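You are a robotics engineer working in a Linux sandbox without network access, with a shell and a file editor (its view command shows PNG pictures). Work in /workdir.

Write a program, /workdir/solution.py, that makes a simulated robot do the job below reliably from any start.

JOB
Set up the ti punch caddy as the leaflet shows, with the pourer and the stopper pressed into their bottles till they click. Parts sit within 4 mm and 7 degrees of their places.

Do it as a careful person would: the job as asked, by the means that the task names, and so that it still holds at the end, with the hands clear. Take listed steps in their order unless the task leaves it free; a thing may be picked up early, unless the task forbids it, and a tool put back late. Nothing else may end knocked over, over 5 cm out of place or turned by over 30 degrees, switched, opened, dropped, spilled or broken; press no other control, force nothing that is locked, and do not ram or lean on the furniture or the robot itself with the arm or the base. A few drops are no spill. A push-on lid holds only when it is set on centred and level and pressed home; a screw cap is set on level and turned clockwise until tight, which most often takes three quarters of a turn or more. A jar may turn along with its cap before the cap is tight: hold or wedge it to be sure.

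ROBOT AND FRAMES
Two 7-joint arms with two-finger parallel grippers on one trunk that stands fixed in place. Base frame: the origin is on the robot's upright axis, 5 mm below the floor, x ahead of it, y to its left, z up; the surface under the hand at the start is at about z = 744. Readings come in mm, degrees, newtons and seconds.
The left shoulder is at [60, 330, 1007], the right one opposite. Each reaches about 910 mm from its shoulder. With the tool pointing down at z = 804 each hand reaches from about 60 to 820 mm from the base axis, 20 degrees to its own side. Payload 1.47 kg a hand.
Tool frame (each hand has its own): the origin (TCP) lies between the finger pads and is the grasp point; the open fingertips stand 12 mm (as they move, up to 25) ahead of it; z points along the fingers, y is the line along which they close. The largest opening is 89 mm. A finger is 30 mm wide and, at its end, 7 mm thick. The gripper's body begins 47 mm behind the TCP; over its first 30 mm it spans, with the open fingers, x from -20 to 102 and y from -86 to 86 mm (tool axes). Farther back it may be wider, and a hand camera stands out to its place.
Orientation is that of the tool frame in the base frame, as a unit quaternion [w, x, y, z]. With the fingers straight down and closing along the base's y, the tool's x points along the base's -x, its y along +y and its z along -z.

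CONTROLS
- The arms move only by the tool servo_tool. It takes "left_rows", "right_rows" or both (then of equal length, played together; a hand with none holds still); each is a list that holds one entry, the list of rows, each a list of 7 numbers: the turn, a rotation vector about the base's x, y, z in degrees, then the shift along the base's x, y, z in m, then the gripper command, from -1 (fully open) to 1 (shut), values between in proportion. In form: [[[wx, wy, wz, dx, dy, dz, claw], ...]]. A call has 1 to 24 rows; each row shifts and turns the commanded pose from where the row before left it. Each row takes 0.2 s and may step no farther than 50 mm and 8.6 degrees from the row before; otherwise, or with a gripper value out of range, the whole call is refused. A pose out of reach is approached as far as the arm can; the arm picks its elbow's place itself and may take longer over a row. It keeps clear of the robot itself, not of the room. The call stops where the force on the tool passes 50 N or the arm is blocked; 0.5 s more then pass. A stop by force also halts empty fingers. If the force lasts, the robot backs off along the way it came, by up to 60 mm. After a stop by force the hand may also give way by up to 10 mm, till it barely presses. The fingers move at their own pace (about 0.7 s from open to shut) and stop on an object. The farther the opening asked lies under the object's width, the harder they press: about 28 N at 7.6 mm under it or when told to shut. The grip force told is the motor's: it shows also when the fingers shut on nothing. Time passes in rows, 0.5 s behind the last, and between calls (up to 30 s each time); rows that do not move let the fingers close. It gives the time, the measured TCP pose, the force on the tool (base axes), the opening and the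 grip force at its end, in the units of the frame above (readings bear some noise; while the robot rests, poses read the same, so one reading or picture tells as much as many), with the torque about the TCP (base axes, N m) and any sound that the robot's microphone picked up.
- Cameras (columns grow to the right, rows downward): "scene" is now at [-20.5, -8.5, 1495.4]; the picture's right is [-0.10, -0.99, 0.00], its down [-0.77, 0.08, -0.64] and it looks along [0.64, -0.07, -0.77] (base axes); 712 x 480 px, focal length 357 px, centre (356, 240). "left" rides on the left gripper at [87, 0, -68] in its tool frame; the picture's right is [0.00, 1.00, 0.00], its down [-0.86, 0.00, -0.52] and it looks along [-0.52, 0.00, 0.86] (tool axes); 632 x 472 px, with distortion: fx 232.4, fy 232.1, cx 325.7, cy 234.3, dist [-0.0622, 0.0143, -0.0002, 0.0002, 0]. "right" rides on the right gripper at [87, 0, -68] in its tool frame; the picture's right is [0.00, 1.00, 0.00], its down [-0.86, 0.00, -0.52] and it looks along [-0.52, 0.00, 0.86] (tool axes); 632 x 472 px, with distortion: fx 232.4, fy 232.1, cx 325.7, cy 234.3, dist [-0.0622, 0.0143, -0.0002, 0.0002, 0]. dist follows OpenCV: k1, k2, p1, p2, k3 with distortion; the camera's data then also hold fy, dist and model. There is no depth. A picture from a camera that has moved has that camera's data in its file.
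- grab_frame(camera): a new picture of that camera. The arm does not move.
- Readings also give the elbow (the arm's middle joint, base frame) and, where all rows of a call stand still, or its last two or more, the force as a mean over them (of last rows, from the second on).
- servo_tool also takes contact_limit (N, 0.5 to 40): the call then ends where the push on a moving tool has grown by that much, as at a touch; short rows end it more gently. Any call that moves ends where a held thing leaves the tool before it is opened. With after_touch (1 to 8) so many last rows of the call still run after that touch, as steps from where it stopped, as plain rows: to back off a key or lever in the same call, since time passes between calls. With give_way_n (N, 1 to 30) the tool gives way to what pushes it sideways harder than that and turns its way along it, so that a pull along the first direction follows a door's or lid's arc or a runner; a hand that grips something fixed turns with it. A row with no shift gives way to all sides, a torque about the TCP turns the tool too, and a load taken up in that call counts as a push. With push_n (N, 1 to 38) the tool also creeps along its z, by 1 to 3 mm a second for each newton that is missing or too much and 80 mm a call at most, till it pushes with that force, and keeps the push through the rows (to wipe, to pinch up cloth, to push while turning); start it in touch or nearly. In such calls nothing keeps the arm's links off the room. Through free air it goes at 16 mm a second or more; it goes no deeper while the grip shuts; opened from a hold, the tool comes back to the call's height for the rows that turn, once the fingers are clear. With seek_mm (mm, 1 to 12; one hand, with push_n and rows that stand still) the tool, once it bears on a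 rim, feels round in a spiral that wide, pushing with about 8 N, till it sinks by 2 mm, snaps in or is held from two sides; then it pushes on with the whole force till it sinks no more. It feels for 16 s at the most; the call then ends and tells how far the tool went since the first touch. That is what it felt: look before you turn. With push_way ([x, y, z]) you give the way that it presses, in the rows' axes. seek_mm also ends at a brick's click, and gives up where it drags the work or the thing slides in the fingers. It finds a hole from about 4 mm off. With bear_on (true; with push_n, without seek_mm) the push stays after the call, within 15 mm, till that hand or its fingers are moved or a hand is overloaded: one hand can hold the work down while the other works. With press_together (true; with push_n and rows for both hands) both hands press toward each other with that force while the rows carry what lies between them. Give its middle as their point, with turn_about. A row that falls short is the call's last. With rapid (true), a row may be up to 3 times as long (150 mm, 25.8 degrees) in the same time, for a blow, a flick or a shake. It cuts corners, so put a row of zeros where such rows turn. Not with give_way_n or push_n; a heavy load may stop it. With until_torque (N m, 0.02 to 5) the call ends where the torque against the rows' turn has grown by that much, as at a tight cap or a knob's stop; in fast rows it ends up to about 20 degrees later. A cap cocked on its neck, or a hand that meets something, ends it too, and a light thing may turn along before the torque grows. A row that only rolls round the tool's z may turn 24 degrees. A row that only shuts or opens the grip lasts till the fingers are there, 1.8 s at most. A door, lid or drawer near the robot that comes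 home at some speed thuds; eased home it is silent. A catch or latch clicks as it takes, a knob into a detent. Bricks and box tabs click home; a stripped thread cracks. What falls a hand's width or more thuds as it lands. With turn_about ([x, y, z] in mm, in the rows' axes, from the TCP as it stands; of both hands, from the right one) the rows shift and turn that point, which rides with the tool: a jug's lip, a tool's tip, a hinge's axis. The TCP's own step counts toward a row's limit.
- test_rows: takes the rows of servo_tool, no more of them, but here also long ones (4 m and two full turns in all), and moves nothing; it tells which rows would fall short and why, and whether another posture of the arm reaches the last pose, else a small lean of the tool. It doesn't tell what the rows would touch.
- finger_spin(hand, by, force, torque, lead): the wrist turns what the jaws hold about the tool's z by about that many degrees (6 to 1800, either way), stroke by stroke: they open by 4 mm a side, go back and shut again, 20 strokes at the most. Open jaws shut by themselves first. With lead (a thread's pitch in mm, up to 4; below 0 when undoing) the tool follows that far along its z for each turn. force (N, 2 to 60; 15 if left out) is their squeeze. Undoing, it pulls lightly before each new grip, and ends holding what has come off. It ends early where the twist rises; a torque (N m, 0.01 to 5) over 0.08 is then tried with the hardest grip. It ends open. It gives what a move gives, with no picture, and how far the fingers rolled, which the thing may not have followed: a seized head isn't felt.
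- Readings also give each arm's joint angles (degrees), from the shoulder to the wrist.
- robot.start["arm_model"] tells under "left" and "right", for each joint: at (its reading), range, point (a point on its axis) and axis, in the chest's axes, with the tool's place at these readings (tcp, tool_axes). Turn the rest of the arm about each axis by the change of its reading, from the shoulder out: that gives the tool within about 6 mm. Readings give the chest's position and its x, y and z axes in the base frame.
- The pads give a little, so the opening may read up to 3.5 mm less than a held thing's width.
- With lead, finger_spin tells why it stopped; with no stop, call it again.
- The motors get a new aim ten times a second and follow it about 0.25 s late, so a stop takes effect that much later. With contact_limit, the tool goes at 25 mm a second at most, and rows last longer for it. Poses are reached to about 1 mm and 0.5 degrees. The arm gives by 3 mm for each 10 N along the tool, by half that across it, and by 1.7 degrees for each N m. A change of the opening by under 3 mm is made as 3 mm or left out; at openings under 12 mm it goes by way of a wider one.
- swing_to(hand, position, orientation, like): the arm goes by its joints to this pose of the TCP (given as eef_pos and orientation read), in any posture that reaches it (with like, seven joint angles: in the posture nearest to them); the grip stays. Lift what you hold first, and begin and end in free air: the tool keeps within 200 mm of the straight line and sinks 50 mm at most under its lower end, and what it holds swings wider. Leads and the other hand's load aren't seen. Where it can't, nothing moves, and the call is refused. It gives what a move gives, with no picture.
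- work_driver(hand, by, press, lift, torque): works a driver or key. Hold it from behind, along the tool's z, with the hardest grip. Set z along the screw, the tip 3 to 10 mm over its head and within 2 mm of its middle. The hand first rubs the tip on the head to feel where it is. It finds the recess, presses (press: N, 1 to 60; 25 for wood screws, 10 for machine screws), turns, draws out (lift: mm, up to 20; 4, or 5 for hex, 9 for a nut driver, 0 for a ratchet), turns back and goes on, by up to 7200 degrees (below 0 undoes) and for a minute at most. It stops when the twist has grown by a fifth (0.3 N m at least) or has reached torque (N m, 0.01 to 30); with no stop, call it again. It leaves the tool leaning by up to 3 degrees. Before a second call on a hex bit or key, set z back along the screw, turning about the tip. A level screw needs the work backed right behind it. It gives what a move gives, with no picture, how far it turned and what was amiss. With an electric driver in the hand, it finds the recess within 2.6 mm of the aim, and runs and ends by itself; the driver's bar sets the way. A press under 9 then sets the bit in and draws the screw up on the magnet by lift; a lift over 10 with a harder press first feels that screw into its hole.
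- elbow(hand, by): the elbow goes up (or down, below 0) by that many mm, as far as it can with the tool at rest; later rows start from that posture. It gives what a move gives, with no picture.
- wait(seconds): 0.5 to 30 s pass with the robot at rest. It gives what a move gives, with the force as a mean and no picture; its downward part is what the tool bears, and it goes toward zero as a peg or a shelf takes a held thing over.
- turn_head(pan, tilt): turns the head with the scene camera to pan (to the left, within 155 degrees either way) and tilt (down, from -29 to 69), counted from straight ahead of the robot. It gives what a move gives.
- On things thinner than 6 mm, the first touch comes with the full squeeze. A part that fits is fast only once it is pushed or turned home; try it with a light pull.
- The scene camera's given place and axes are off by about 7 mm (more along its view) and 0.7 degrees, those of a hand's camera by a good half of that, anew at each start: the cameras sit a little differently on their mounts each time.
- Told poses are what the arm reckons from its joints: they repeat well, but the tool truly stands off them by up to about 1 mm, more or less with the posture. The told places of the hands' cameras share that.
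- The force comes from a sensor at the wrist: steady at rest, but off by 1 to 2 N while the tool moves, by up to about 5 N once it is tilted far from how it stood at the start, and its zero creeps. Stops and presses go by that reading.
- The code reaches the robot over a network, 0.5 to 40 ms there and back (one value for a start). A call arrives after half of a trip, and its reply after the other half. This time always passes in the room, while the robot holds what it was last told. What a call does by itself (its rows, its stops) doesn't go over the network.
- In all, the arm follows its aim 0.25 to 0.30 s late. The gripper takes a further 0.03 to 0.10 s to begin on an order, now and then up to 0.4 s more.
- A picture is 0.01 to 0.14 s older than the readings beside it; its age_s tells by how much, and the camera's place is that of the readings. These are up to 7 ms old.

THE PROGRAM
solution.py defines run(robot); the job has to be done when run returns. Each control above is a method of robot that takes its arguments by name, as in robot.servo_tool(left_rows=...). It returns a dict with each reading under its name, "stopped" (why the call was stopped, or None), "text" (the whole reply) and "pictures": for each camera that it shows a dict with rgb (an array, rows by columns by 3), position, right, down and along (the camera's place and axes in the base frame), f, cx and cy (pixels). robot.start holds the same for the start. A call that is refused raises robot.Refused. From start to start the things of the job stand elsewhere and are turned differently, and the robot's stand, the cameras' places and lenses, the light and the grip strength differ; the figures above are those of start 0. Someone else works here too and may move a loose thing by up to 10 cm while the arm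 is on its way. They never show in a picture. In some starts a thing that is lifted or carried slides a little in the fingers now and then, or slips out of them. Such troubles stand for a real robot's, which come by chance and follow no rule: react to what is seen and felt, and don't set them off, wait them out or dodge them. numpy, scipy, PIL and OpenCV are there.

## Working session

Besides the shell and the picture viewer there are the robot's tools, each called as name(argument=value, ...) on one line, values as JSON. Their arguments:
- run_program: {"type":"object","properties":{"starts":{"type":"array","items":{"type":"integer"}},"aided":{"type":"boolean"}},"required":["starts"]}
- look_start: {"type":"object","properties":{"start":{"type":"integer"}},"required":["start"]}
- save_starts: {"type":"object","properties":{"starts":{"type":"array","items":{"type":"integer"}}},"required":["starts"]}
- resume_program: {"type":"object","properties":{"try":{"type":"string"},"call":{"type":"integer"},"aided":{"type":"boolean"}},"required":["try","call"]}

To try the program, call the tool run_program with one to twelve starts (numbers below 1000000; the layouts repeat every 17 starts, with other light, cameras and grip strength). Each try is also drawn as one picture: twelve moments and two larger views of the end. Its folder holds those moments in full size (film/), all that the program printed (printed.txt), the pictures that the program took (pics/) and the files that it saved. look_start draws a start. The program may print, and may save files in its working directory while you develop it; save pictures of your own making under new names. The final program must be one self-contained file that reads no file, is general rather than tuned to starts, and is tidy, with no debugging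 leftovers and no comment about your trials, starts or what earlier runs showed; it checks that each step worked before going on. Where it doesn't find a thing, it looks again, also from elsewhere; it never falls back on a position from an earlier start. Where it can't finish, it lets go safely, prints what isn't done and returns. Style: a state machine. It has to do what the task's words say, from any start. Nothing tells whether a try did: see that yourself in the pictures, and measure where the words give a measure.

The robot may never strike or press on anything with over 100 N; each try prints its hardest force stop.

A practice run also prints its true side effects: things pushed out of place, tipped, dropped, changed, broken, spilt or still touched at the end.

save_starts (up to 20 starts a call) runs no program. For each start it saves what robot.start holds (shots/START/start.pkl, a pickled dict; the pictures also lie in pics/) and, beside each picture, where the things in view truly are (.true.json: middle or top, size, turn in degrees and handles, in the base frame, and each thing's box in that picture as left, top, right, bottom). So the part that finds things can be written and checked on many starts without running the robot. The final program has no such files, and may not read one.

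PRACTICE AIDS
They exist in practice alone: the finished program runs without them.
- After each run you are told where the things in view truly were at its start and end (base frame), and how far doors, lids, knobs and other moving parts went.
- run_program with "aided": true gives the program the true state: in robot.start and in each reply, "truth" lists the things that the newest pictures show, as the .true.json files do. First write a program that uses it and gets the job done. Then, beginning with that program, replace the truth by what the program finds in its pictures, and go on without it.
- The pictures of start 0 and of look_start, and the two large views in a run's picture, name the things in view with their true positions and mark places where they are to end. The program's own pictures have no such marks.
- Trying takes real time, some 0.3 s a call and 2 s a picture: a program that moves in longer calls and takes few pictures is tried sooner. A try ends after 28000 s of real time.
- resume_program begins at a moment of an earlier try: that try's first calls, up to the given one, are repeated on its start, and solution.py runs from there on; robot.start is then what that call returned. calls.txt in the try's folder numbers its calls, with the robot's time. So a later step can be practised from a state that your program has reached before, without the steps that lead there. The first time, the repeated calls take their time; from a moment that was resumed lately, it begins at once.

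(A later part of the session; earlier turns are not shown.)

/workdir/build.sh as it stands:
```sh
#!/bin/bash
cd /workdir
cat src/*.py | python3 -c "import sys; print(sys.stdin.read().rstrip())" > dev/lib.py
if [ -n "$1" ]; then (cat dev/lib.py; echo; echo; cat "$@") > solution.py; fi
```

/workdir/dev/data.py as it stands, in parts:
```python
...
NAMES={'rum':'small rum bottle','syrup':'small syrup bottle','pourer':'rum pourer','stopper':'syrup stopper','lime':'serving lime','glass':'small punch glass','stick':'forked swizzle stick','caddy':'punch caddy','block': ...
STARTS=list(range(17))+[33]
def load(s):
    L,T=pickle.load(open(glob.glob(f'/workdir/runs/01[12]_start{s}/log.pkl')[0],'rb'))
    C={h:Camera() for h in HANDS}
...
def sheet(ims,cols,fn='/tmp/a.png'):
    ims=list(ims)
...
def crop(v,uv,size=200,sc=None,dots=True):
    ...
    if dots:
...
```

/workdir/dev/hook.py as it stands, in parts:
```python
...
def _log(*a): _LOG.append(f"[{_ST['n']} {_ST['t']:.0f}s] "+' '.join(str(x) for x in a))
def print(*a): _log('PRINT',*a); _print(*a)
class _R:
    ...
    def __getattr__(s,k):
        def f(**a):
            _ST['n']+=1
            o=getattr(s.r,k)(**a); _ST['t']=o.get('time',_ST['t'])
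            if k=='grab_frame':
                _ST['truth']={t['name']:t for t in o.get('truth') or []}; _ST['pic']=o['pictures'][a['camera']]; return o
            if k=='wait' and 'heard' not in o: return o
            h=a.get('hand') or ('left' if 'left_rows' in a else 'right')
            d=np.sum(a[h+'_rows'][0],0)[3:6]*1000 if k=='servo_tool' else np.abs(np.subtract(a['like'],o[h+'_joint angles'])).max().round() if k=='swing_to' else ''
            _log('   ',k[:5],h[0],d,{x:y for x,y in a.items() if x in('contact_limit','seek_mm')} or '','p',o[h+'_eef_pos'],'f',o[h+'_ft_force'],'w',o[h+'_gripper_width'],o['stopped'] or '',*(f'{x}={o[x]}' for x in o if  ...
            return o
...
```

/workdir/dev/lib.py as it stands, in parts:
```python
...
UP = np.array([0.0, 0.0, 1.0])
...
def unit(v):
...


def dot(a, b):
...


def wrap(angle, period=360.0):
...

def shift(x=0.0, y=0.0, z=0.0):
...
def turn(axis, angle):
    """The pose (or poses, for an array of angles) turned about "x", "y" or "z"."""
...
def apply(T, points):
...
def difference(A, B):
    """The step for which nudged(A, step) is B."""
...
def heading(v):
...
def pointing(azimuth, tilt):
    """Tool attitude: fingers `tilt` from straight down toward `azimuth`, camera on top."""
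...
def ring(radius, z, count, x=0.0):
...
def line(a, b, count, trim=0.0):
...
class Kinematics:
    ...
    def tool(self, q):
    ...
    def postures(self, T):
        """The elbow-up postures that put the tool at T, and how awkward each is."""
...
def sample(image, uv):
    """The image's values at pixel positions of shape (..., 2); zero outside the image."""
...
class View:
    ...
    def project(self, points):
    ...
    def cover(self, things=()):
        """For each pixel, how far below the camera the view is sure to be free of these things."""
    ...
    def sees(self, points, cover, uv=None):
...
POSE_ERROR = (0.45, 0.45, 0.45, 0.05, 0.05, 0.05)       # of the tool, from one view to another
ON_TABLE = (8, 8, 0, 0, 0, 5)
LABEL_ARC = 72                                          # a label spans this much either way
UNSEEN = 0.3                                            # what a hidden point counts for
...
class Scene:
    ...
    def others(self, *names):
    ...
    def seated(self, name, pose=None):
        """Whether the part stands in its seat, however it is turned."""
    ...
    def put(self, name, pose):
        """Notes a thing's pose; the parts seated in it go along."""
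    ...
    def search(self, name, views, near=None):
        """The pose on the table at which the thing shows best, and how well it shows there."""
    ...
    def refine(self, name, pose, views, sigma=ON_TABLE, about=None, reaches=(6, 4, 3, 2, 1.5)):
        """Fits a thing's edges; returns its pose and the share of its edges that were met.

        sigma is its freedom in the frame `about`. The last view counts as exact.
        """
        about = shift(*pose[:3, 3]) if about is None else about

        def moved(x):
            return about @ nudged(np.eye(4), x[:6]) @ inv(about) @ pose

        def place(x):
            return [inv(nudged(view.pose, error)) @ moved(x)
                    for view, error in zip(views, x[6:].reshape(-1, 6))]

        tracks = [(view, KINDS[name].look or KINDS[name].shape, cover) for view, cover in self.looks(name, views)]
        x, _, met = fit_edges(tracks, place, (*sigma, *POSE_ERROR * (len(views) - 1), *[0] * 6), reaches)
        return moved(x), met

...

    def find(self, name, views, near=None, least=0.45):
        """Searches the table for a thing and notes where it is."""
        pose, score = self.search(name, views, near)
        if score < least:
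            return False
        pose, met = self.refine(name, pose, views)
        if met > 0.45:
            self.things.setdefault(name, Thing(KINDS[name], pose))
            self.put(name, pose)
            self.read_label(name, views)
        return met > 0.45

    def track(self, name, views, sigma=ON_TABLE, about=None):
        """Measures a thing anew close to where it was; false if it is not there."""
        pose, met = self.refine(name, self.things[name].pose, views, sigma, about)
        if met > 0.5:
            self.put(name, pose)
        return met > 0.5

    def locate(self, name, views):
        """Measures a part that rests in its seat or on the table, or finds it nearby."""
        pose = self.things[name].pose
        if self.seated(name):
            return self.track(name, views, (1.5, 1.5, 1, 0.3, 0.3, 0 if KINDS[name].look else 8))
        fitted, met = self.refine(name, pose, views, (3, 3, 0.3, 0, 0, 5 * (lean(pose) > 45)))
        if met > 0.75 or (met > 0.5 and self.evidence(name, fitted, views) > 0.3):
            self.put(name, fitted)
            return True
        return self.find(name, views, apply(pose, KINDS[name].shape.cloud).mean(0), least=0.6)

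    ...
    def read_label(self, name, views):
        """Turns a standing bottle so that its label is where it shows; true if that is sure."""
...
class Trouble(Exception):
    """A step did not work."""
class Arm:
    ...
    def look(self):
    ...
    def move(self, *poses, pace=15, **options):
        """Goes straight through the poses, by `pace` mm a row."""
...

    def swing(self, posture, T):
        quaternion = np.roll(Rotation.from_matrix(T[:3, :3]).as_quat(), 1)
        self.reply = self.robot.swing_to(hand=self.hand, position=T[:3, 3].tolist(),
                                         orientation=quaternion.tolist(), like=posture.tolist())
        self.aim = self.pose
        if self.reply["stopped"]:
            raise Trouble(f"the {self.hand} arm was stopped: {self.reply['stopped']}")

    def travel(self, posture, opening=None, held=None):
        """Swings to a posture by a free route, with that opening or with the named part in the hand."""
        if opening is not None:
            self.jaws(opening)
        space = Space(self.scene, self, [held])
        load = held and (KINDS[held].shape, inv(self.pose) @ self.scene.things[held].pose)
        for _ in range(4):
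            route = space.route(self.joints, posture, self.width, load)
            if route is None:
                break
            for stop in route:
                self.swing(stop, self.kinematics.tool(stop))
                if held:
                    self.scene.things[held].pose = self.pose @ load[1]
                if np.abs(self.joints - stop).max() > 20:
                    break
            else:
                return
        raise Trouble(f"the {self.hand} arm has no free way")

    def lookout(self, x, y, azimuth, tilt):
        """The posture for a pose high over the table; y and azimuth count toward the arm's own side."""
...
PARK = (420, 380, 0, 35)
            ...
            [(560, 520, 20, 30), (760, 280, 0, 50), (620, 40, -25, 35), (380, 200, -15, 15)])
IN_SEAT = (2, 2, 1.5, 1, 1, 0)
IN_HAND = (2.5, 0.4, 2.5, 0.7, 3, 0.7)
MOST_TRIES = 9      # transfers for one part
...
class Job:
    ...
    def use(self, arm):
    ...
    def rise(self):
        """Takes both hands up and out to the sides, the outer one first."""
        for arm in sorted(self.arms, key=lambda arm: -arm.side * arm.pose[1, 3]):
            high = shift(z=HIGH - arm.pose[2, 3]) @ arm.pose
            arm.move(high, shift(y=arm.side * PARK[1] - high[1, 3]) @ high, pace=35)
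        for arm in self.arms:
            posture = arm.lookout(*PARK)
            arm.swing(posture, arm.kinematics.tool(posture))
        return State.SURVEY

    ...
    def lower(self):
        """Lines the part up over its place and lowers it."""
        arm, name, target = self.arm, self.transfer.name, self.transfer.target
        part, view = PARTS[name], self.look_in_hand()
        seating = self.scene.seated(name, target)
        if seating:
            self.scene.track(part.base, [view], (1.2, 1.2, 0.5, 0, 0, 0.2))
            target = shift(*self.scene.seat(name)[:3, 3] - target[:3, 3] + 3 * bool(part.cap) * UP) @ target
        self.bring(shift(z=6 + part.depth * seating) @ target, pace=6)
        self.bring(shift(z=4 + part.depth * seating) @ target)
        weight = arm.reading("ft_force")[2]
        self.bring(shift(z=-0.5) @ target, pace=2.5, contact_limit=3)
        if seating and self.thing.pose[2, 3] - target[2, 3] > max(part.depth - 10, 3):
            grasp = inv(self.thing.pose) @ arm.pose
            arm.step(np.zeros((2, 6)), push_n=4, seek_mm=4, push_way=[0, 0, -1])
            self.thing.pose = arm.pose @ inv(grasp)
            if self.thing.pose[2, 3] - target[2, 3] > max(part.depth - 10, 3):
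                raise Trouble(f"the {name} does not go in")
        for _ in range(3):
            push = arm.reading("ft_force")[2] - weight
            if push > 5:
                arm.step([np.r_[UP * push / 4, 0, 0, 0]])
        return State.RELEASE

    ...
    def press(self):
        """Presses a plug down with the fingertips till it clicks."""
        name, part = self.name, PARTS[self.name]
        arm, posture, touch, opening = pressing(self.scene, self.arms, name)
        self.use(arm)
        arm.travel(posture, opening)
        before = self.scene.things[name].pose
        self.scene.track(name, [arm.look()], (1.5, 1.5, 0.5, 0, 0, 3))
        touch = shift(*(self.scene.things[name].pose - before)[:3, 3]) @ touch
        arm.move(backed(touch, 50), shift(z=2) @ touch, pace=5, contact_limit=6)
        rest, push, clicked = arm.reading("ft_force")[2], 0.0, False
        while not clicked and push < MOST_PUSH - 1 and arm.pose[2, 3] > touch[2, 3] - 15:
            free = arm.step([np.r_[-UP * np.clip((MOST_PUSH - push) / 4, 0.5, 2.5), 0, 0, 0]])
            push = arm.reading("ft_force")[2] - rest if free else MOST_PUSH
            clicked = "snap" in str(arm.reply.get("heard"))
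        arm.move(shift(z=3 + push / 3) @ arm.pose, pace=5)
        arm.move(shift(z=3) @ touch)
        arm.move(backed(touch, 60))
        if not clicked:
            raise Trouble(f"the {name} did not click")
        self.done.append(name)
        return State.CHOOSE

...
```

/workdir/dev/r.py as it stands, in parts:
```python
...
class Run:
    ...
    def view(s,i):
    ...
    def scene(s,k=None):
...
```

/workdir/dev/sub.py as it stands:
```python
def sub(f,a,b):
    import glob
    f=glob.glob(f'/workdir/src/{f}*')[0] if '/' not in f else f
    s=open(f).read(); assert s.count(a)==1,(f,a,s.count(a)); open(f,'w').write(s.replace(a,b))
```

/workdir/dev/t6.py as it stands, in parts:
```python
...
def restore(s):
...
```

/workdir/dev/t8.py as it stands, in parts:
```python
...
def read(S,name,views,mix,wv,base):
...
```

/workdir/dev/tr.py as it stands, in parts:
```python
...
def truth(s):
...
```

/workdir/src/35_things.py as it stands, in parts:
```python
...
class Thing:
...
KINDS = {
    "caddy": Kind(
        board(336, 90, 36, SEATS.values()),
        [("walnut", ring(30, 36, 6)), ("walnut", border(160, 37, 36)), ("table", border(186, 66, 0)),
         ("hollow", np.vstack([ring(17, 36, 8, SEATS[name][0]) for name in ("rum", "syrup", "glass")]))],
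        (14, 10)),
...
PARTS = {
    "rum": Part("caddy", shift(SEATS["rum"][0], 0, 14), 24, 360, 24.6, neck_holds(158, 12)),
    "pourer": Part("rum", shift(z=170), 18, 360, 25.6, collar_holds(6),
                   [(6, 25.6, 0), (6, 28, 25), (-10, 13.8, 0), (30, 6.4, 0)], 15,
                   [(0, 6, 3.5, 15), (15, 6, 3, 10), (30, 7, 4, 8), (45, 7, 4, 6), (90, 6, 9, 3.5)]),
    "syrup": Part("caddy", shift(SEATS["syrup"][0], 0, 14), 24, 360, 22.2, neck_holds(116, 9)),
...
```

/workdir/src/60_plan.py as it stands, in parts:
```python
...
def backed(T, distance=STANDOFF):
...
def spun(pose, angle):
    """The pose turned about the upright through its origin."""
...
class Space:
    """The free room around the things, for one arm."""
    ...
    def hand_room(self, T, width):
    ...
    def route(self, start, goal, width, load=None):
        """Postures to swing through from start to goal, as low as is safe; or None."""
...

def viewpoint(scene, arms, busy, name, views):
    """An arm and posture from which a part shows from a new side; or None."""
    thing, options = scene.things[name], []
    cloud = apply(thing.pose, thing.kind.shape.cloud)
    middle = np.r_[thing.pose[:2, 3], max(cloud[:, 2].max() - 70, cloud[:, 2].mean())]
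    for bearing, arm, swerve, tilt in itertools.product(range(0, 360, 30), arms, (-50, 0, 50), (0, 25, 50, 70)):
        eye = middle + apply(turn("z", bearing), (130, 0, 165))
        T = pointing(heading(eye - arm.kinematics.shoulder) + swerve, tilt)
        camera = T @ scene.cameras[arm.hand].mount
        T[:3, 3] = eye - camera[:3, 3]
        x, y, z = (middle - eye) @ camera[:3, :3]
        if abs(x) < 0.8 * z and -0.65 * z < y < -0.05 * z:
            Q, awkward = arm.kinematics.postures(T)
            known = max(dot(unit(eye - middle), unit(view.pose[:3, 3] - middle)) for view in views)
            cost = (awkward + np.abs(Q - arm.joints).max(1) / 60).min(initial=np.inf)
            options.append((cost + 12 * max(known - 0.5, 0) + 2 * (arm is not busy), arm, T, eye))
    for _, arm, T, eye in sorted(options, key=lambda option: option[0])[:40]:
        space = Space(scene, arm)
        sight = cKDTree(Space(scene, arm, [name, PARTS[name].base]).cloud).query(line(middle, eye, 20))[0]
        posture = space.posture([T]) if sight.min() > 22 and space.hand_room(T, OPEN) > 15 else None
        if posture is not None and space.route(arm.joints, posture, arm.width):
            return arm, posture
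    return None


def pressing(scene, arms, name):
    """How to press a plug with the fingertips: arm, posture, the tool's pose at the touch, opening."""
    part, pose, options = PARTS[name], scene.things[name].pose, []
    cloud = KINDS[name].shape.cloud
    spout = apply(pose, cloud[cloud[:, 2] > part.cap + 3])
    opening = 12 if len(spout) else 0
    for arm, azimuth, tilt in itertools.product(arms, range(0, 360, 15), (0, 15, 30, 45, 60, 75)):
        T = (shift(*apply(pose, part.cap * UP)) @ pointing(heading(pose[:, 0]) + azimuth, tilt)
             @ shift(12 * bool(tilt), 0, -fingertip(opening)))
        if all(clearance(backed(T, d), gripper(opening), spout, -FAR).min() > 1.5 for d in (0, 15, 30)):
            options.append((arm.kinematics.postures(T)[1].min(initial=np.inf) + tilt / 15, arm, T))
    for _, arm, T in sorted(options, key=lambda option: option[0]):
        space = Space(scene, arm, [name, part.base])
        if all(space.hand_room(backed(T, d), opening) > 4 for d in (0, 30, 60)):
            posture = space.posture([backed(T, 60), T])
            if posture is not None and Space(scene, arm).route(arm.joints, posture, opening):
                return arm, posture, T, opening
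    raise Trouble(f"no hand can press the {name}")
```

```bash
cd /workdir/dev && python3 - <<'E'
from sub import sub
import re
# --- parts
s=open('../src/35_things.py').read()
s+='''
# From where a seated part is measured: the height looked at, the camera's distance and elevation,
# its best bearings in the part's frame, and the least number of such views.
AROUND = range(0, 360, 30)
SIGHTS = {
    "rum": (90, 180, 42, (-30, -150, -60, -120), 1),
    "pourer": (25, 105, 42, (150, 210, 180, 300, 330), 2),
    "syrup": (60, 160, 42, (-30, -60, -120, -150), 1),
    "stopper": (5, 130, 55, AROUND, 0),
    "lime": (10, 170, 62, AROUND, 0),
    "glass": (55, 170, 62, AROUND, 0),
    "stick": (175, 120, 55, AROUND, 1),
}


'''
s=s.replace('}\n\n\n\n# From where','}\n\n# From where')
open('../src/35_things.py','w').write(s)
# --- scene
sub('50','''        sigma is its freedom in the frame `about`. The last view counts as exact.
''','''        sigma is its freedom in the frame `about`.
''')
sub('50',"(*sigma, *POSE_ERROR * (len(views) - 1), *[0] * 6)","(*sigma, *POSE_ERROR * len(views))")
sub('50','''    def find(self, name, views, near=None, least=0.45):
        """Searches the table for a thing and notes where it is."""
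        pose, score = self.search(name, views, near)
        if score < least:
            return False
        pose, met = self.refine(name, pose, views)
        if met > 0.45:
            self.things.setdefault(name, Thing(KINDS[name], pose))
            self.put(name, pose)
            self.read_label(name, views)
        return met > 0.45

    def track(self, name, views, sigma=ON_TABLE, about=None):
        """Measures a thing anew close to where it was; false if it is not there."""
        pose, met = self.refine(name, self.things[name].pose, views, sigma, about)
        if met > 0.5:
            self.put(name, pose)
        return met > 0.5
''','''    def find(self, name, views, near=None, least=0.3):
        """Searches the table for a thing and notes where it is."""
        pose, score = self.search(name, views, near)
        if score < least:
            return False
        pose, met = self.refine(name, pose, views)
        if met < 0.45 or score * met < 0.26:
            return False
        self.things.setdefault(name, Thing(KINDS[name], pose))
        self.put(name, pose)
        self.read_label(name, views)
        return True

    def track(self, name, views, sigma, about=None, turns=(0,)):
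        """Measures a thing anew close to where it was; false if it is not there."""
        pose, met = max((self.refine(name, spun(self.things[name].pose, angle), views, sigma, about)
                         for angle in turns), key=lambda fit: fit[1])
        if met > 0.5:
            self.put(name, pose)
        return met > 0.5

    def measure(self, name, views):
        """Measures how a part stands and is turned in its seat; false if the views leave that open."""
        period, label = PARTS[name].period, KINDS[name].label
        if label or not period:
            return self.track(name, views, IN_SEAT) and self.read_label(name, views)
        sigma = (*IN_SEAT[:5], 10)
        return (self.track(name, views, sigma, turns=(0, -10, 10, -22, 22))
                or self.track(name, views, sigma, turns=range(36, period - 30, 18)))
''')
sub('50','''(1.5, 1.5, 1, 0.3, 0.3, 0 if KINDS[name].look else 8))''','IN_SEAT)')
sub('50','''ON_TABLE = (8, 8, 0, 0, 0, 5)
''','''ON_TABLE = (8, 8, 0, 0, 0, 5)                           # how far a thing may be off its guessed pose
IN_SEAT = (1.2, 1.2, 0.7, 0.5, 0.5, 0)
UNMOVED = (0.7, 0.7, 0.3, 0, 0, 0.15)
''')
sub('80','IN_SEAT = (2, 2, 1.5, 1, 1, 0)\n','')
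sub('80','IN_HAND = (2.5, 0.4, 2.5, 0.7, 3, 0.7)','IN_HAND = (1, 0.5, 0.6, 0.5, 1.5, 0.5)')
sub('80','(1.2, 1.2, 0.5, 0, 0, 0.2)','UNMOVED')
sub('80','''        for _ in range(4):
            found = viewpoint(scene, self.arms, self.arm, name, views)
            if found:
                self.use(found[0])
                self.arm.travel(found[1])
                views.append(self.arm.look())
            scene.track("caddy", views)
            if scene.locate(name, views) and scene.read_label(name, views):
                break
        else:
            raise Trouble(f"the {name} does not show in its seat")
''','''        while len(views) <= SIGHTS[name][-1] or not scene.measure(name, views):
            if len(views) > 4:
                raise Trouble(f"the {name} does not show in its seat")
            arm, posture = viewpoint(scene, self.arms, self.arm, name, views)
            self.use(arm)
            arm.travel(posture)
            views.append(arm.look())
''')
s=open('../src/60_plan.py').read()
a,b=s.index('def viewpoint'),s.index('def pressing')
s=s[:a]+'''def viewpoint(scene, arms, busy, name, views):
    """An arm and a posture from which a seated part shows from a new side."""
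    pose, options = scene.things[name].pose, []
    height, distance, elevation, bearings, _ = SIGHTS[name]
    middle = apply(pose, height * UP)
    for bearing, scale, arm, swerve, tilt in itertools.product(
            AROUND, (1, 1.5), arms, range(-75, 76, 25), range(0, 81, 20)):
        way = apply(turn("z", heading(pose[:, 0]) + bearing) @ turn("y", -elevation), (1, 0, 0))
        eye = middle + scale * distance * way
        T = pointing(heading(eye - arm.kinematics.shoulder) + swerve, tilt)
        camera = T @ scene.cameras[arm.hand].mount
        T[:3, 3] = eye - camera[:3, 3]
        x, y, z = -way @ camera[:3, :3]
        if abs(x) < 0.7 * z and -0.5 * z < y < 0.05 * z:
            Q, awkward = arm.kinematics.postures(T)
            known = max(dot(way, unit(view.pose[:3, 3] - middle)) for view in views)
            cost = ((awkward + np.abs(Q - arm.joints).max(1) / 60).min(initial=np.inf) + 2 * (arm is not busy)
                    + 20 * max(known - 0.75, 0) + np.abs(wrap(np.subtract(bearings, bearing))).min() / 8
                    + 10 * scale)
            options.append((cost, arm, T, eye))
    spaces = {arm: Space(scene, arm) for arm in arms}
    screens = {arm: cKDTree(Space(scene, arm, [name, PARTS[name].base]).cloud) for arm in arms}
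    for _, arm, T, eye in sorted(options, key=lambda option: option[0]):
        space = spaces[arm]
        if screens[arm].query(line(middle, eye, 20))[0].min() > 18 and space.hand_room(T, arm.width) > 14:
            posture = space.posture([T], arm.joints)
            if posture is not None and space.route(arm.joints, posture, arm.width):
                return arm, posture
    raise Trouble(f"no camera gets a view of the {name}")


'''+s[b:]
open('../src/60_plan.py','w').write(s)
sub('70','''    def swing(self, posture, T):
        quaternion = np.roll(Rotation.from_matrix(T[:3, :3]).as_quat(), 1)
        self.reply = self.robot.swing_to(hand=self.hand, position=T[:3, 3].tolist(),
                                         orientation=quaternion.tolist(), like=posture.tolist())
        self.aim = self.pose
        if self.reply["stopped"]:
            raise Trouble(f"the {self.hand} arm was stopped: {self.reply['stopped']}")
''','''    def swing(self, posture):
        """Goes to a posture by the joints, or where that is refused, by rows along the same way."""
        T = self.kinematics.tool(posture)
        quaternion = np.roll(Rotation.from_matrix(T[:3, :3]).as_quat(), 1)
        try:
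            self.reply = self.robot.swing_to(hand=self.hand, position=T[:3, 3].tolist(),
                                             orientation=quaternion.tolist(), like=posture.tolist())
            self.aim = self.pose
        except self.robot.Refused:
            self.move(*self.kinematics.tool(line(self.joints, posture, 6)[1:]), pace=25)
        if self.reply["stopped"] or np.abs(difference(self.pose, T)).max() > 6:
            self.aim = self.pose
            raise Trouble(f"the {self.hand} arm did not arrive ({self.reply['stopped']})")
''')
sub('70','self.swing(stop, self.kinematics.tool(stop))','self.swing(stop)')
sub('80','''            posture = arm.lookout(*PARK)
            arm.swing(posture, arm.kinematics.tool(posture))
''','''            arm.swing(arm.lookout(*PARK))
''')
sub('80','(1.5, 1.5, 0.5, 0, 0, 3))','UNMOVED)')
sub('80','/ 4, 0.5, 2.5), 0, 0, 0]])','/ 4, 0.5, 4), 0, 0, 0]])')
sub('80','''        arm.move(shift(z=3 + push / 3) @ arm.pose, pace=5)
        arm.move(shift(z=3) @ touch)
        arm.move(backed(touch, 60))
''','''        arm.move(shift(z=6) @ touch, pace=8)
        arm.move(backed(touch, 60))
''')
sub('/workdir/dev/hook.py',"""            o=getattr(s.r,k)(**a); _ST""","""            try: o=getattr(s.r,k)(**a)
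            except s.Refused as e: _log('REFUSED',e,np.array(a.get('like')),np.array(a.get('position'))); raise
            _ST""")
E
cd .. && ./build.sh dev/hook.py
```

```text
(no output)
```

run_program(starts=[6,9,4,5], aided=true)

```text
start 6: the program ran to its end; ended at 86 s after 65 calls; force stops 0; side effects: none; picture: runs/017_start6/film.png
truly, at the start (base frame, mm): punch caddy middle [637.0, 8.0, 762.0], turned -90.0 degrees; small rum bottle middle [770.0, 56.0, 828.0], turned -57.0 degrees; small syrup bottle middle [641.0, -301.0, 805.0], turned -129.0 degrees; serving lime middle [719.0, -318.0, 755.0], turned -92.0 degrees; small punch glass middle [756.0, 297.0, 778.0], turned 176.0 degrees; forked swizzle stick middle [756.0, -170.0, 751.0], turned -70.0 degrees; rum pourer middle [454.0, -74.0, 755.0], turned -123.0 degrees; syrup stopper middle [471.0, -178.0, 755.0], turned 143.0 degrees; drying block middle [543.0, 0.0, 758.0], turned -89.0 degrees
truly, at the end (base frame, mm): punch caddy middle [637.0, 8.0, 762.0], turned -90.0 degrees; small rum bottle middle [638.0, 130.0, 842.0], turned -90.0 degrees; small syrup bottle middle [641.0, -301.0, 805.0], turned -129.0 degrees; serving lime middle [719.0, -318.0, 755.0], turned -92.0 degrees; small punch glass middle [756.0, 297.0, 778.0], turned 176.0 degrees; forked swizzle stick middle [756.0, -170.0, 751.0], turned -70.0 degrees; rum pourer middle [454.0, -74.0, 755.0], turned -123.0 degrees; syrup stopper middle [471.0, -178.0, 755.0], turned 143.0 degrees; drying block middle [543.0, 0.0, 758.0], turned -89.0 degrees
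inspect: the rum does not show in its seat
Not done: rum, pourer, syrup, stopper, lime, glass, stick.
time 86 calls 65 pics 16 cpu 10

start 9: the program ran to its end; ended at 237 s after 195 calls; force stops 0; side effects: none; picture: runs/017_start9/film.png
truly, at the start (base frame, mm): punch caddy middle [759.0, -75.0, 762.0], turned -97.0 degrees; small rum bottle middle [533.0, 249.0, 828.0], turned -156.0 degrees; small syrup bottle middle [606.0, -160.0, 805.0], turned -64.0 degrees; serving lime middle [738.0, -334.0, 755.0], turned -150.0 degrees; small punch glass middle [732.0, 183.0, 778.0], turned -179.0 degrees; forked swizzle stick middle [495.0, 23.0, 752.0], turned 100.0 degrees; rum pourer middle [676.0, 251.0, 755.0], turned 105.0 degrees; syrup stopper middle [613.0, 232.0, 755.0], turned 78.0 degrees; drying block middle [582.0, 19.0, 758.0], turned -90.0 degrees
truly, at the end (base frame, mm): punch caddy middle [759.0, -75.0, 762.0], turned -97.0 degrees; small rum bottle middle [774.0, 46.0, 842.0], turned -96.0 degrees; small syrup bottle middle [765.0, -28.0, 823.0], turned -99.0 degrees; serving lime middle [738.0, -334.0, 755.0], turned -150.0 degrees; small punch glass middle [732.0, 183.0, 778.0], turned -179.0 degrees; forked swizzle stick middle [495.0, 23.0, 752.0], turned 100.0 degrees; rum pourer middle [774.0, 47.0, 949.0], turned -93.0 degrees; syrup stopper middle [613.0, 232.0, 755.0], turned 78.0 degrees; drying block middle [582.0, 19.0, 758.0], turned -90.0 degrees; leaflet middle [988.0, 39.0, 876.0], turned -89.0 degrees
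inspect: the syrup does not show in its seat
Not done: syrup, stopper, lime, glass, stick.
time 237 calls 195 pics 38 cpu 16

start 4: the program ran to its end; ended at 137 s after 109 calls; force stops 0; side effects: none; picture: runs/017_start4/film.png
truly, at the start (base frame, mm): punch caddy middle [737.0, 133.0, 751.0], turned -81.0 degrees; small rum bottle middle [479.0, 209.0, 817.0], turned 113.0 degrees; small syrup bottle middle [846.0, -127.0, 795.0], turned -90.0 degrees; serving lime middle [571.0, -98.0, 745.0], turned -67.0 degrees; small punch glass middle [547.0, 367.0, 768.0], turned -75.0 degrees; forked swizzle stick middle [445.0, 57.0, 741.0], turned -93.0 degrees; rum pourer middle [632.0, 239.0, 745.0], turned -158.0 degrees; syrup stopper middle [747.0, -162.0, 744.0], turned -127.0 degrees; drying block middle [548.0, 62.0, 747.0], turned -87.0 degrees
truly, at the end (base frame, mm): punch caddy middle [737.0, 133.0, 751.0], turned -81.0 degrees; small rum bottle middle [718.0, 252.0, 831.0], turned -84.0 degrees; small syrup bottle middle [846.0, -127.0, 795.0], turned -90.0 degrees; serving lime middle [571.0, -98.0, 745.0], turned -67.0 degrees; small punch glass middle [547.0, 367.0, 768.0], turned -75.0 degrees; forked swizzle stick middle [445.0, 57.0, 741.0], turned -93.0 degrees; rum pourer middle [632.0, 239.0, 745.0], turned -158.0 degrees; syrup stopper middle [747.0, -162.0, 744.0], turned -127.0 degrees; drying block middle [548.0, 62.0, 747.0], turned -87.0 degrees; leaflet middle [981.0, 158.0, 865.0], turned -89.0 degrees
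inspect: the rum does not show in its seat
Not done: rum, pourer, syrup, stopper, lime, glass, stick.
time 137 calls 109 pics 24 cpu 13

start 5: the program ran to its end; ended at 288 s after 206 calls; force stops 0; side effects: none; picture: runs/017_start5/film.png
truly, at the start (base frame, mm): punch caddy middle [742.0, 46.0, 765.0], turned -95.0 degrees; small rum bottle middle [848.0, 77.0, 831.0], turned 34.0 degrees; small syrup bottle middle [715.0, -193.0, 808.0], turned 154.0 degrees; serving lime middle [557.0, 80.0, 758.0], turned 144.0 degrees; small punch glass middle [746.0, 319.0, 781.0], turned 96.0 degrees; forked swizzle stick middle [557.0, -125.0, 754.0], turned 158.0 degrees; rum pourer middle [592.0, -262.0, 758.0], turned 100.0 degrees; syrup stopper middle [581.0, -167.0, 758.0], turned 148.0 degrees; drying block middle [632.0, 21.0, 761.0], turned -94.0 degrees
truly, at the end (base frame, mm): punch caddy middle [742.0, 46.0, 765.0], turned -95.0 degrees; small rum bottle middle [752.0, 168.0, 845.0], turned -97.0 degrees; small syrup bottle middle [746.0, 94.0, 826.0], turned -83.0 degrees; serving lime middle [557.0, 80.0, 758.0], turned 144.0 degrees; small punch glass middle [746.0, 319.0, 781.0], turned 96.0 degrees; forked swizzle stick middle [557.0, -125.0, 754.0], turned 158.0 degrees; rum pourer middle [752.0, 169.0, 951.0], turned -93.0 degrees; syrup stopper middle [581.0, -167.0, 758.0], turned 148.0 degrees; drying block middle [632.0, 21.0, 761.0], turned -94.0 degrees; leaflet middle [1024.0, 19.0, 878.0], turned -100.0 degrees
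inspect: the syrup does not show in its seat
Not done: syrup, stopper, lime, glass, stick.
time 288 calls 206 pics 37 cpu 17
```

```bash
cd /workdir && for s in 6 9 4 5; do echo == $s; ./L $s 'CHOOSE None' 400 | grep -e label -e ' plan ' -e REFUS -e seek -e heard | cut -d' ' -f1,3- | sed 's/ E \[.*\] yaw/ err/; s/ tilt.*//' | cut -c1-130; done; cd dev; python3 - <<'E'
from r import *
ims=[]
for tag,n in(('6','rum'),('4','rum'),('9','syrup'),('5','syrup')):
    R=Run(tag); S=R.scene(); P=S.things[n].pose; r,lo,hi=KINDS[n].label
    for i in range(len(R.V)-4,len(R.V)):
        v=R.view(i); Q=shift(*P[:3,3])@turn('z',v.truth[NAMES[n]]['yaw'])
        pts=np.vstack([ring(r,z,360)[198:343:6] for z in(lo,hi)]+[ring(r,z,360)[[198,342]] for z in range(lo,hi,3)])
        ims.append(crop(v,v.project(apply(Q,pts)),280,3))
sheet(ims,4)
E
```

```text
== 6
[28 plan rum left cost 0.1 w 24.6 -15/15 > -49/15 [770.4 56.3 741.5] [637.9 130.3 755.5]
[56 label rum False misturn -3.9 err -4
[59 label rum False misturn -1.9 err -2
[62 label rum False misturn 0.1 err 0
[65 label rum False misturn 1.1 err 1
== 9
[28 plan rum left cost 0.5 w 24.6 -30/30 > 27/30 [533.4 249.2 743.4] [775.8 46.2 757.4]
[55 label rum False misturn -0.1 err 2
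[59 label rum False misturn -3.1 err -1
[62 label rum False misturn -4.1 err -2
[65 label rum True misturn -4.1 err -2
[65 plan rum right cost 0.2 w 24.6 30/30 > 34/30 [775.4 46.4 757.1] [774.6 46.1 757.6]
[85 label rum True misturn -0.3 err -1
[85 plan pourer left cost 7.7 w 25.6 14/0 > 40/90 [655.7 246.2 756. ] [774. 46. 926.8]
[120 plan pourer left cost 0.5 w 25.6 -60/30 > 14/30 [774.2 46. 928.2] [774.3 46. 926.9]
[157 servo r [ 0. 0. -4.] p [771.9 38.5 969.0] f [-3.2 -0.1 19.1] w 13.2 heard=snap
[159 plan syrup right cost 0.3 w 22.2 60/15 > 26/15 [ 606.6 -159.5 743.4] [765.4 -27.3 757.6]
[186 label syrup False misturn -33.7 err -32
[189 label syrup False misturn -63.7 err -62
[192 label syrup False misturn -63.7 err -62
[195 label syrup False misturn -63.7 err -62
== 4
[28 plan rum left cost 0.5 w 24.6 90/-15 > -103/-15 [479.7 210.2 731.5] [719.6 253.4 745.5]
[55 label rum True misturn -5.2 err -1
[55 plan rum left cost 0.1 w 24.6 96/-0 > -10/0 [718.2 253.2 745. ] [718.8 252.2 745.5]
[74 label rum False misturn -1.0 err -2
[77 label rum False misturn 3.0 err 2
[81 label rum True misturn 4.0 err 3
[81 plan rum left cost 0.1 w 24.6 76/0 > -4/0 [717.8 252.3 745.6] [718.8 252.2 745.5]
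[100 label rum False misturn -4.1 err -1
[103 label rum False misturn -2.1 err 1
[106 label rum False misturn -1.1 err 2
[109 label rum False misturn -0.1 err 3
== 5
[28 plan rum left cost 4.3 w 24.6 15/45 > -86/45 [847.4 78. 745.5] [751.9 168.5 759.5]
[56 label rum True misturn 30.1 err 2
[56 plan rum left cost 0.1 w 24.6 1/15 > -30/15 [752.1 167.3 759.4] [752.7 167.7 759.6]
[75 label rum False misturn -3.8 err -1
[78 label rum False misturn -1.8 err 1
[81 label rum True misturn -0.8 err 2
[81 plan pourer right cost 4.5 w 25.6 10/0 > 42/90 [ 570.7 -264.2 758.1] [752.3 168.2 929.1]
[96 REFUSED it found no way there; nothing moved [ 41.6 62.1 -18.5 68.9 -10.1 -41.5 22. ] [ 740.6 158. 1013.7]
[120 plan pourer left cost 0.3 w 25.6 -44/15 > 34/15 [751.8 168.7 930.9] [752.3 169.2 929.3]
[165 servo r [ 0. 0. -4.] p [745.8 157.3 970.4] f [-1.5 -0.2 2.2] w 12.2 the arm was blocked (hand on something outside) heard=sna
[167 plan syrup right cost 0.7 w 22.2 -60/30 > 52/30 [ 715.5 -191.2 745.5] [746.7 93.9 759.6]
[187 servo r [0. 0. 0.] {'seek_mm': 4} p [743.7 91.9 897.3] f [0.4 -1.5 2.3] w 21.6 the right tool went since the first touch=[-0.
[196 label syrup False misturn -50.5 err -62
[200 label syrup False misturn 36.5 err 25
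[203 label syrup False misturn 63.5 err 52
[206 label syrup False misturn -55.5 err -67
```

View /tmp/a.png

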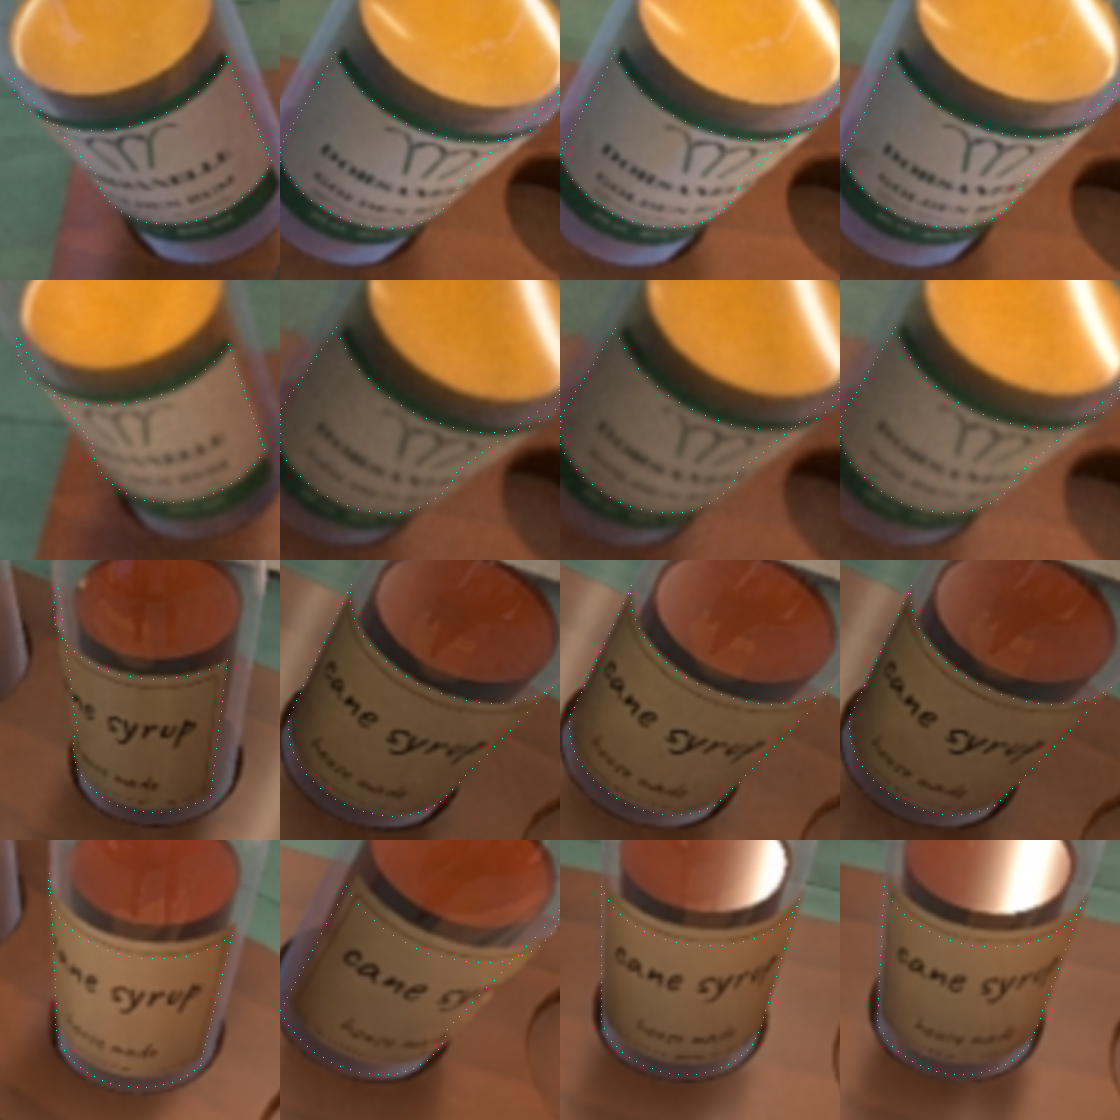

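```bash
cd /workdir/dev && cat > l1.py <<'E'
from r import *
from t6 import restore
def unwrap(S,n,v,yaw,out,tag):
    P,met=S.refine(n,S.things[n].pose,[v],(1.2,1.2,.7,.3,.3,0))
    if met<.55: return
    P=spun(P,yaw-heading(P[:,0])); r=KINDS[n].label[0]
    pts=apply(P,np.stack([ring(r,z,360) for z in range(0,108)])); seen=v.sees(pts,v.cover(S.others(n)))
    if S.seated(n): seen[:24]=False
    d=v.pose[:3,3]-pts; face=dot(unit(d),ring(1,0,360)@P[:3,:3].T); uv=v.project(pts)
    out.append(dict(n=n,tag=tag,seated=S.seated(n),rgb=sample(v.image,uv),tones=np.stack([sample(t,uv) for t in v.tones],-1),face=(face*seen).astype('f4'),dist=np.linalg.norm(d[50],axis=1).mean(),flat=dot(unit(d[50]*(1,1,0)),ring(1,0,360)@P[:3,:3].T)))
def a(s):
    S,V,T=restore(s); out=[]
    for n in('rum','syrup'):
        if n in T:
            for v in V: unwrap(S,n,v,T[n]['yaw'],out,(s,0))
    return out
def b(tag):
    R=Run(tag); R.files=R.files[-len(R.V):]; out=[]; seen=set()
    for k,(n,p,vi,a,kw,res,_) in list(enumerate(R.F))[::-1]:
        if n in('rum','syrup') and len(vi)>1:
            S=R.scene(k); S.things[n]=Thing(KINDS[n],res[0])
            tr=[R.V[i][4][NAMES[n]]['yaw'] for i in vi if NAMES[n] in R.V[i][4]]
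            for i in vi:
                if (n,i) not in seen and tr: seen.add((n,i)); unwrap(S,n,R.view(i),tr[-1],out,(tag,k))
    return out
if __name__=='__main__':
    from multiprocessing import Pool
    p=Pool(2); D=sum(p.map(a,STARTS)+p.map(b,[d.split('/')[-1] for d in glob.glob('../runs/01[57]_*')]),[]); pickle.dump(D,open('/tmp/lab.pkl','wb')); print(len(D))
    ims=[]
    for n in('rum','syrup'):
        for seated in(False,True):
            X=[d for d in D if d['n']==n and d['seated']==seated]; W=np.array([np.clip(d['face']-.25,0,1)**2 for d in X])[...,None]
            m=(np.array([d['rgb'] for d in X])*W).sum(0)/(W.sum(0)+1e-6); ims.append(cv2.resize(np.roll(m,-150,1)[::-1,:240]*1.5,None,fx=3,fy=5))
    sheet(ims,2)
E
OMP_NUM_THREADS=1 python3 l1.py
```

```text
343
```

View /tmp/a.png

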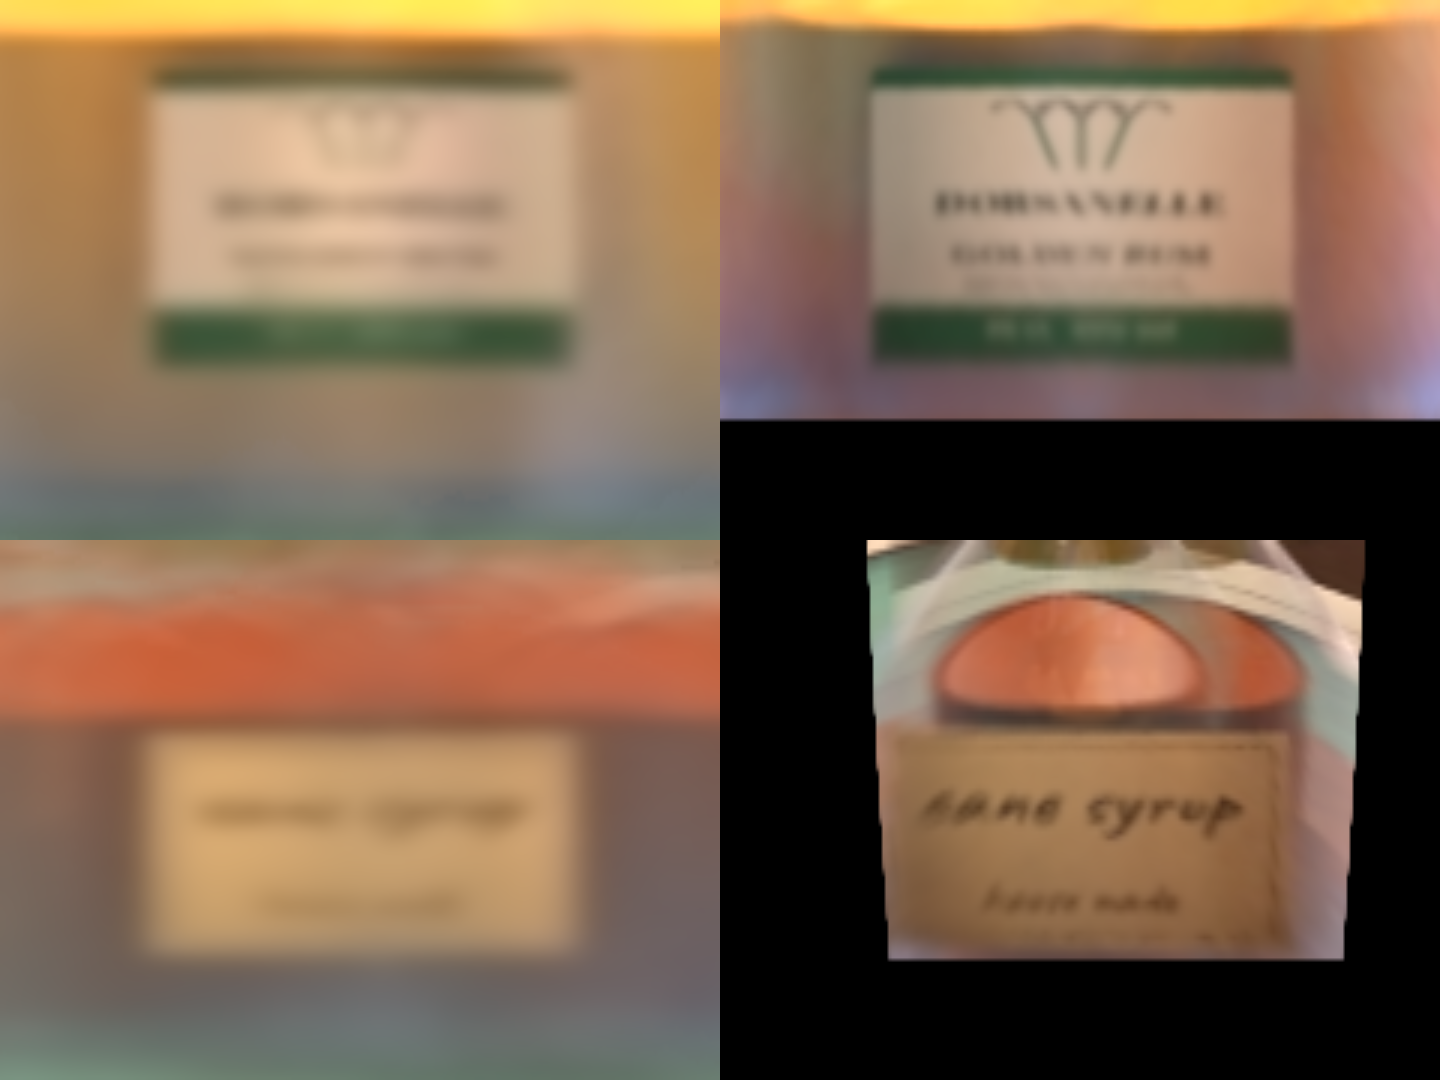

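```bash
cd /workdir/dev && cat > l2.py <<'E'
from data import *
D=pickle.load(open('/tmp/lab.pkl','rb')); A=np.abs(wrap(np.arange(360)-270))
F={'rum':{'band':lambda t:t[48:54,:,2].mean(0)-t[38:44,:,2].mean(0),'bandred':lambda t:t[48:54,:,0].mean(0)-t[38:44,:,0].mean(0),'top':lambda t:t[85:88,:,2].mean(0)-t[91:94,:,2].mean(0)},
'syrup':{'blue':lambda t:t[29:65,:,1].mean(0),'red':lambda t:t[29:65,:,0].mean(0),'light':lambda t:t[29:65,:,2].mean(0),'ink':lambda t:np.r_[t[44:48,:,2],t[60:63,:,2]].mean(0)-t[52:57,:,2].mean(0)}}
if __name__=='__main__':
  for n in F:
    for k,f in F[n].items():
        for seated in(False,True):
            on,off=[],[]
            for d in D:
                if d['n']==n and d['seated']==seated:
                    ok=(d['face'][30:66].min(0)>.25)&(d['flat']>.55); x=f(d['tones']); on+=list(x[ok&(A<(50 if k=='ink' else 63))]); off+=list(x[ok&(A>77)])
            print(n,k,seated,len(on),np.percentile(on,[2,10,50,90,98]),len(off),np.percentile(off,[2,10,50,90,98]))
E
python3 l2.py
```

```text
rum band False 4109 [0.19 0.27 0.49 0.66 0.72] 6233 [-0.04 -0.01  0.02  0.05  0.08]
rum band True 1685 [0.47 0.5  0.6  0.73 0.79] 449 [-0.07 -0.04  0.03  0.08  0.12]
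rum bandred False 4109 [0.04 0.07 0.26 0.42 0.53] 6233 [-0.02  0.    0.03  0.05  0.08]
rum bandred True 1685 [0.24 0.29 0.38 0.53 0.58] 449 [0.   0.01 0.06 0.11 0.14]
rum top False 4109 [0.13 0.18 0.43 0.67 0.77] 6233 [-0.06 -0.03 -0.    0.02  0.03]
rum top True 1685 [0.32 0.39 0.57 0.68 0.7 ] 449 [-0.06 -0.04 -0.01  0.02  0.03]
syrup blue False 5314 [-0.32 -0.28 -0.21 -0.11 -0.03] 6342 [-0.15 -0.08  0.09  0.23  0.29]
syrup blue True 561 [-0.29 -0.28 -0.25 -0.21 -0.19] 2 [0.09 0.09 0.09 0.1  0.1 ]
syrup red False 5314 [0.36 0.38 0.42 0.46 0.47] 6342 [0.12 0.18 0.31 0.49 0.56]
syrup red True 561 [0.49 0.51 0.55 0.58 0.61] 2 [0.48 0.48 0.48 0.48 0.48]
syrup light False 5314 [-0.48 -0.31 -0.08  0.03  0.12] 6342 [-0.87 -0.77 -0.4  -0.07  0.01]
syrup light True 561 [-0.5  -0.43 -0.35 -0.25 -0.2 ] 2 [-0.26 -0.26 -0.25 -0.24 -0.24]
syrup ink False 4204 [-0.01  0.03  0.1   0.2   0.24] 6342 [-0.05 -0.02  0.    0.02  0.05]
syrup ink True 538 [-0.02  0.04  0.24  0.4   0.48] 2 [-0.1  -0.09 -0.09 -0.09 -0.09]
```

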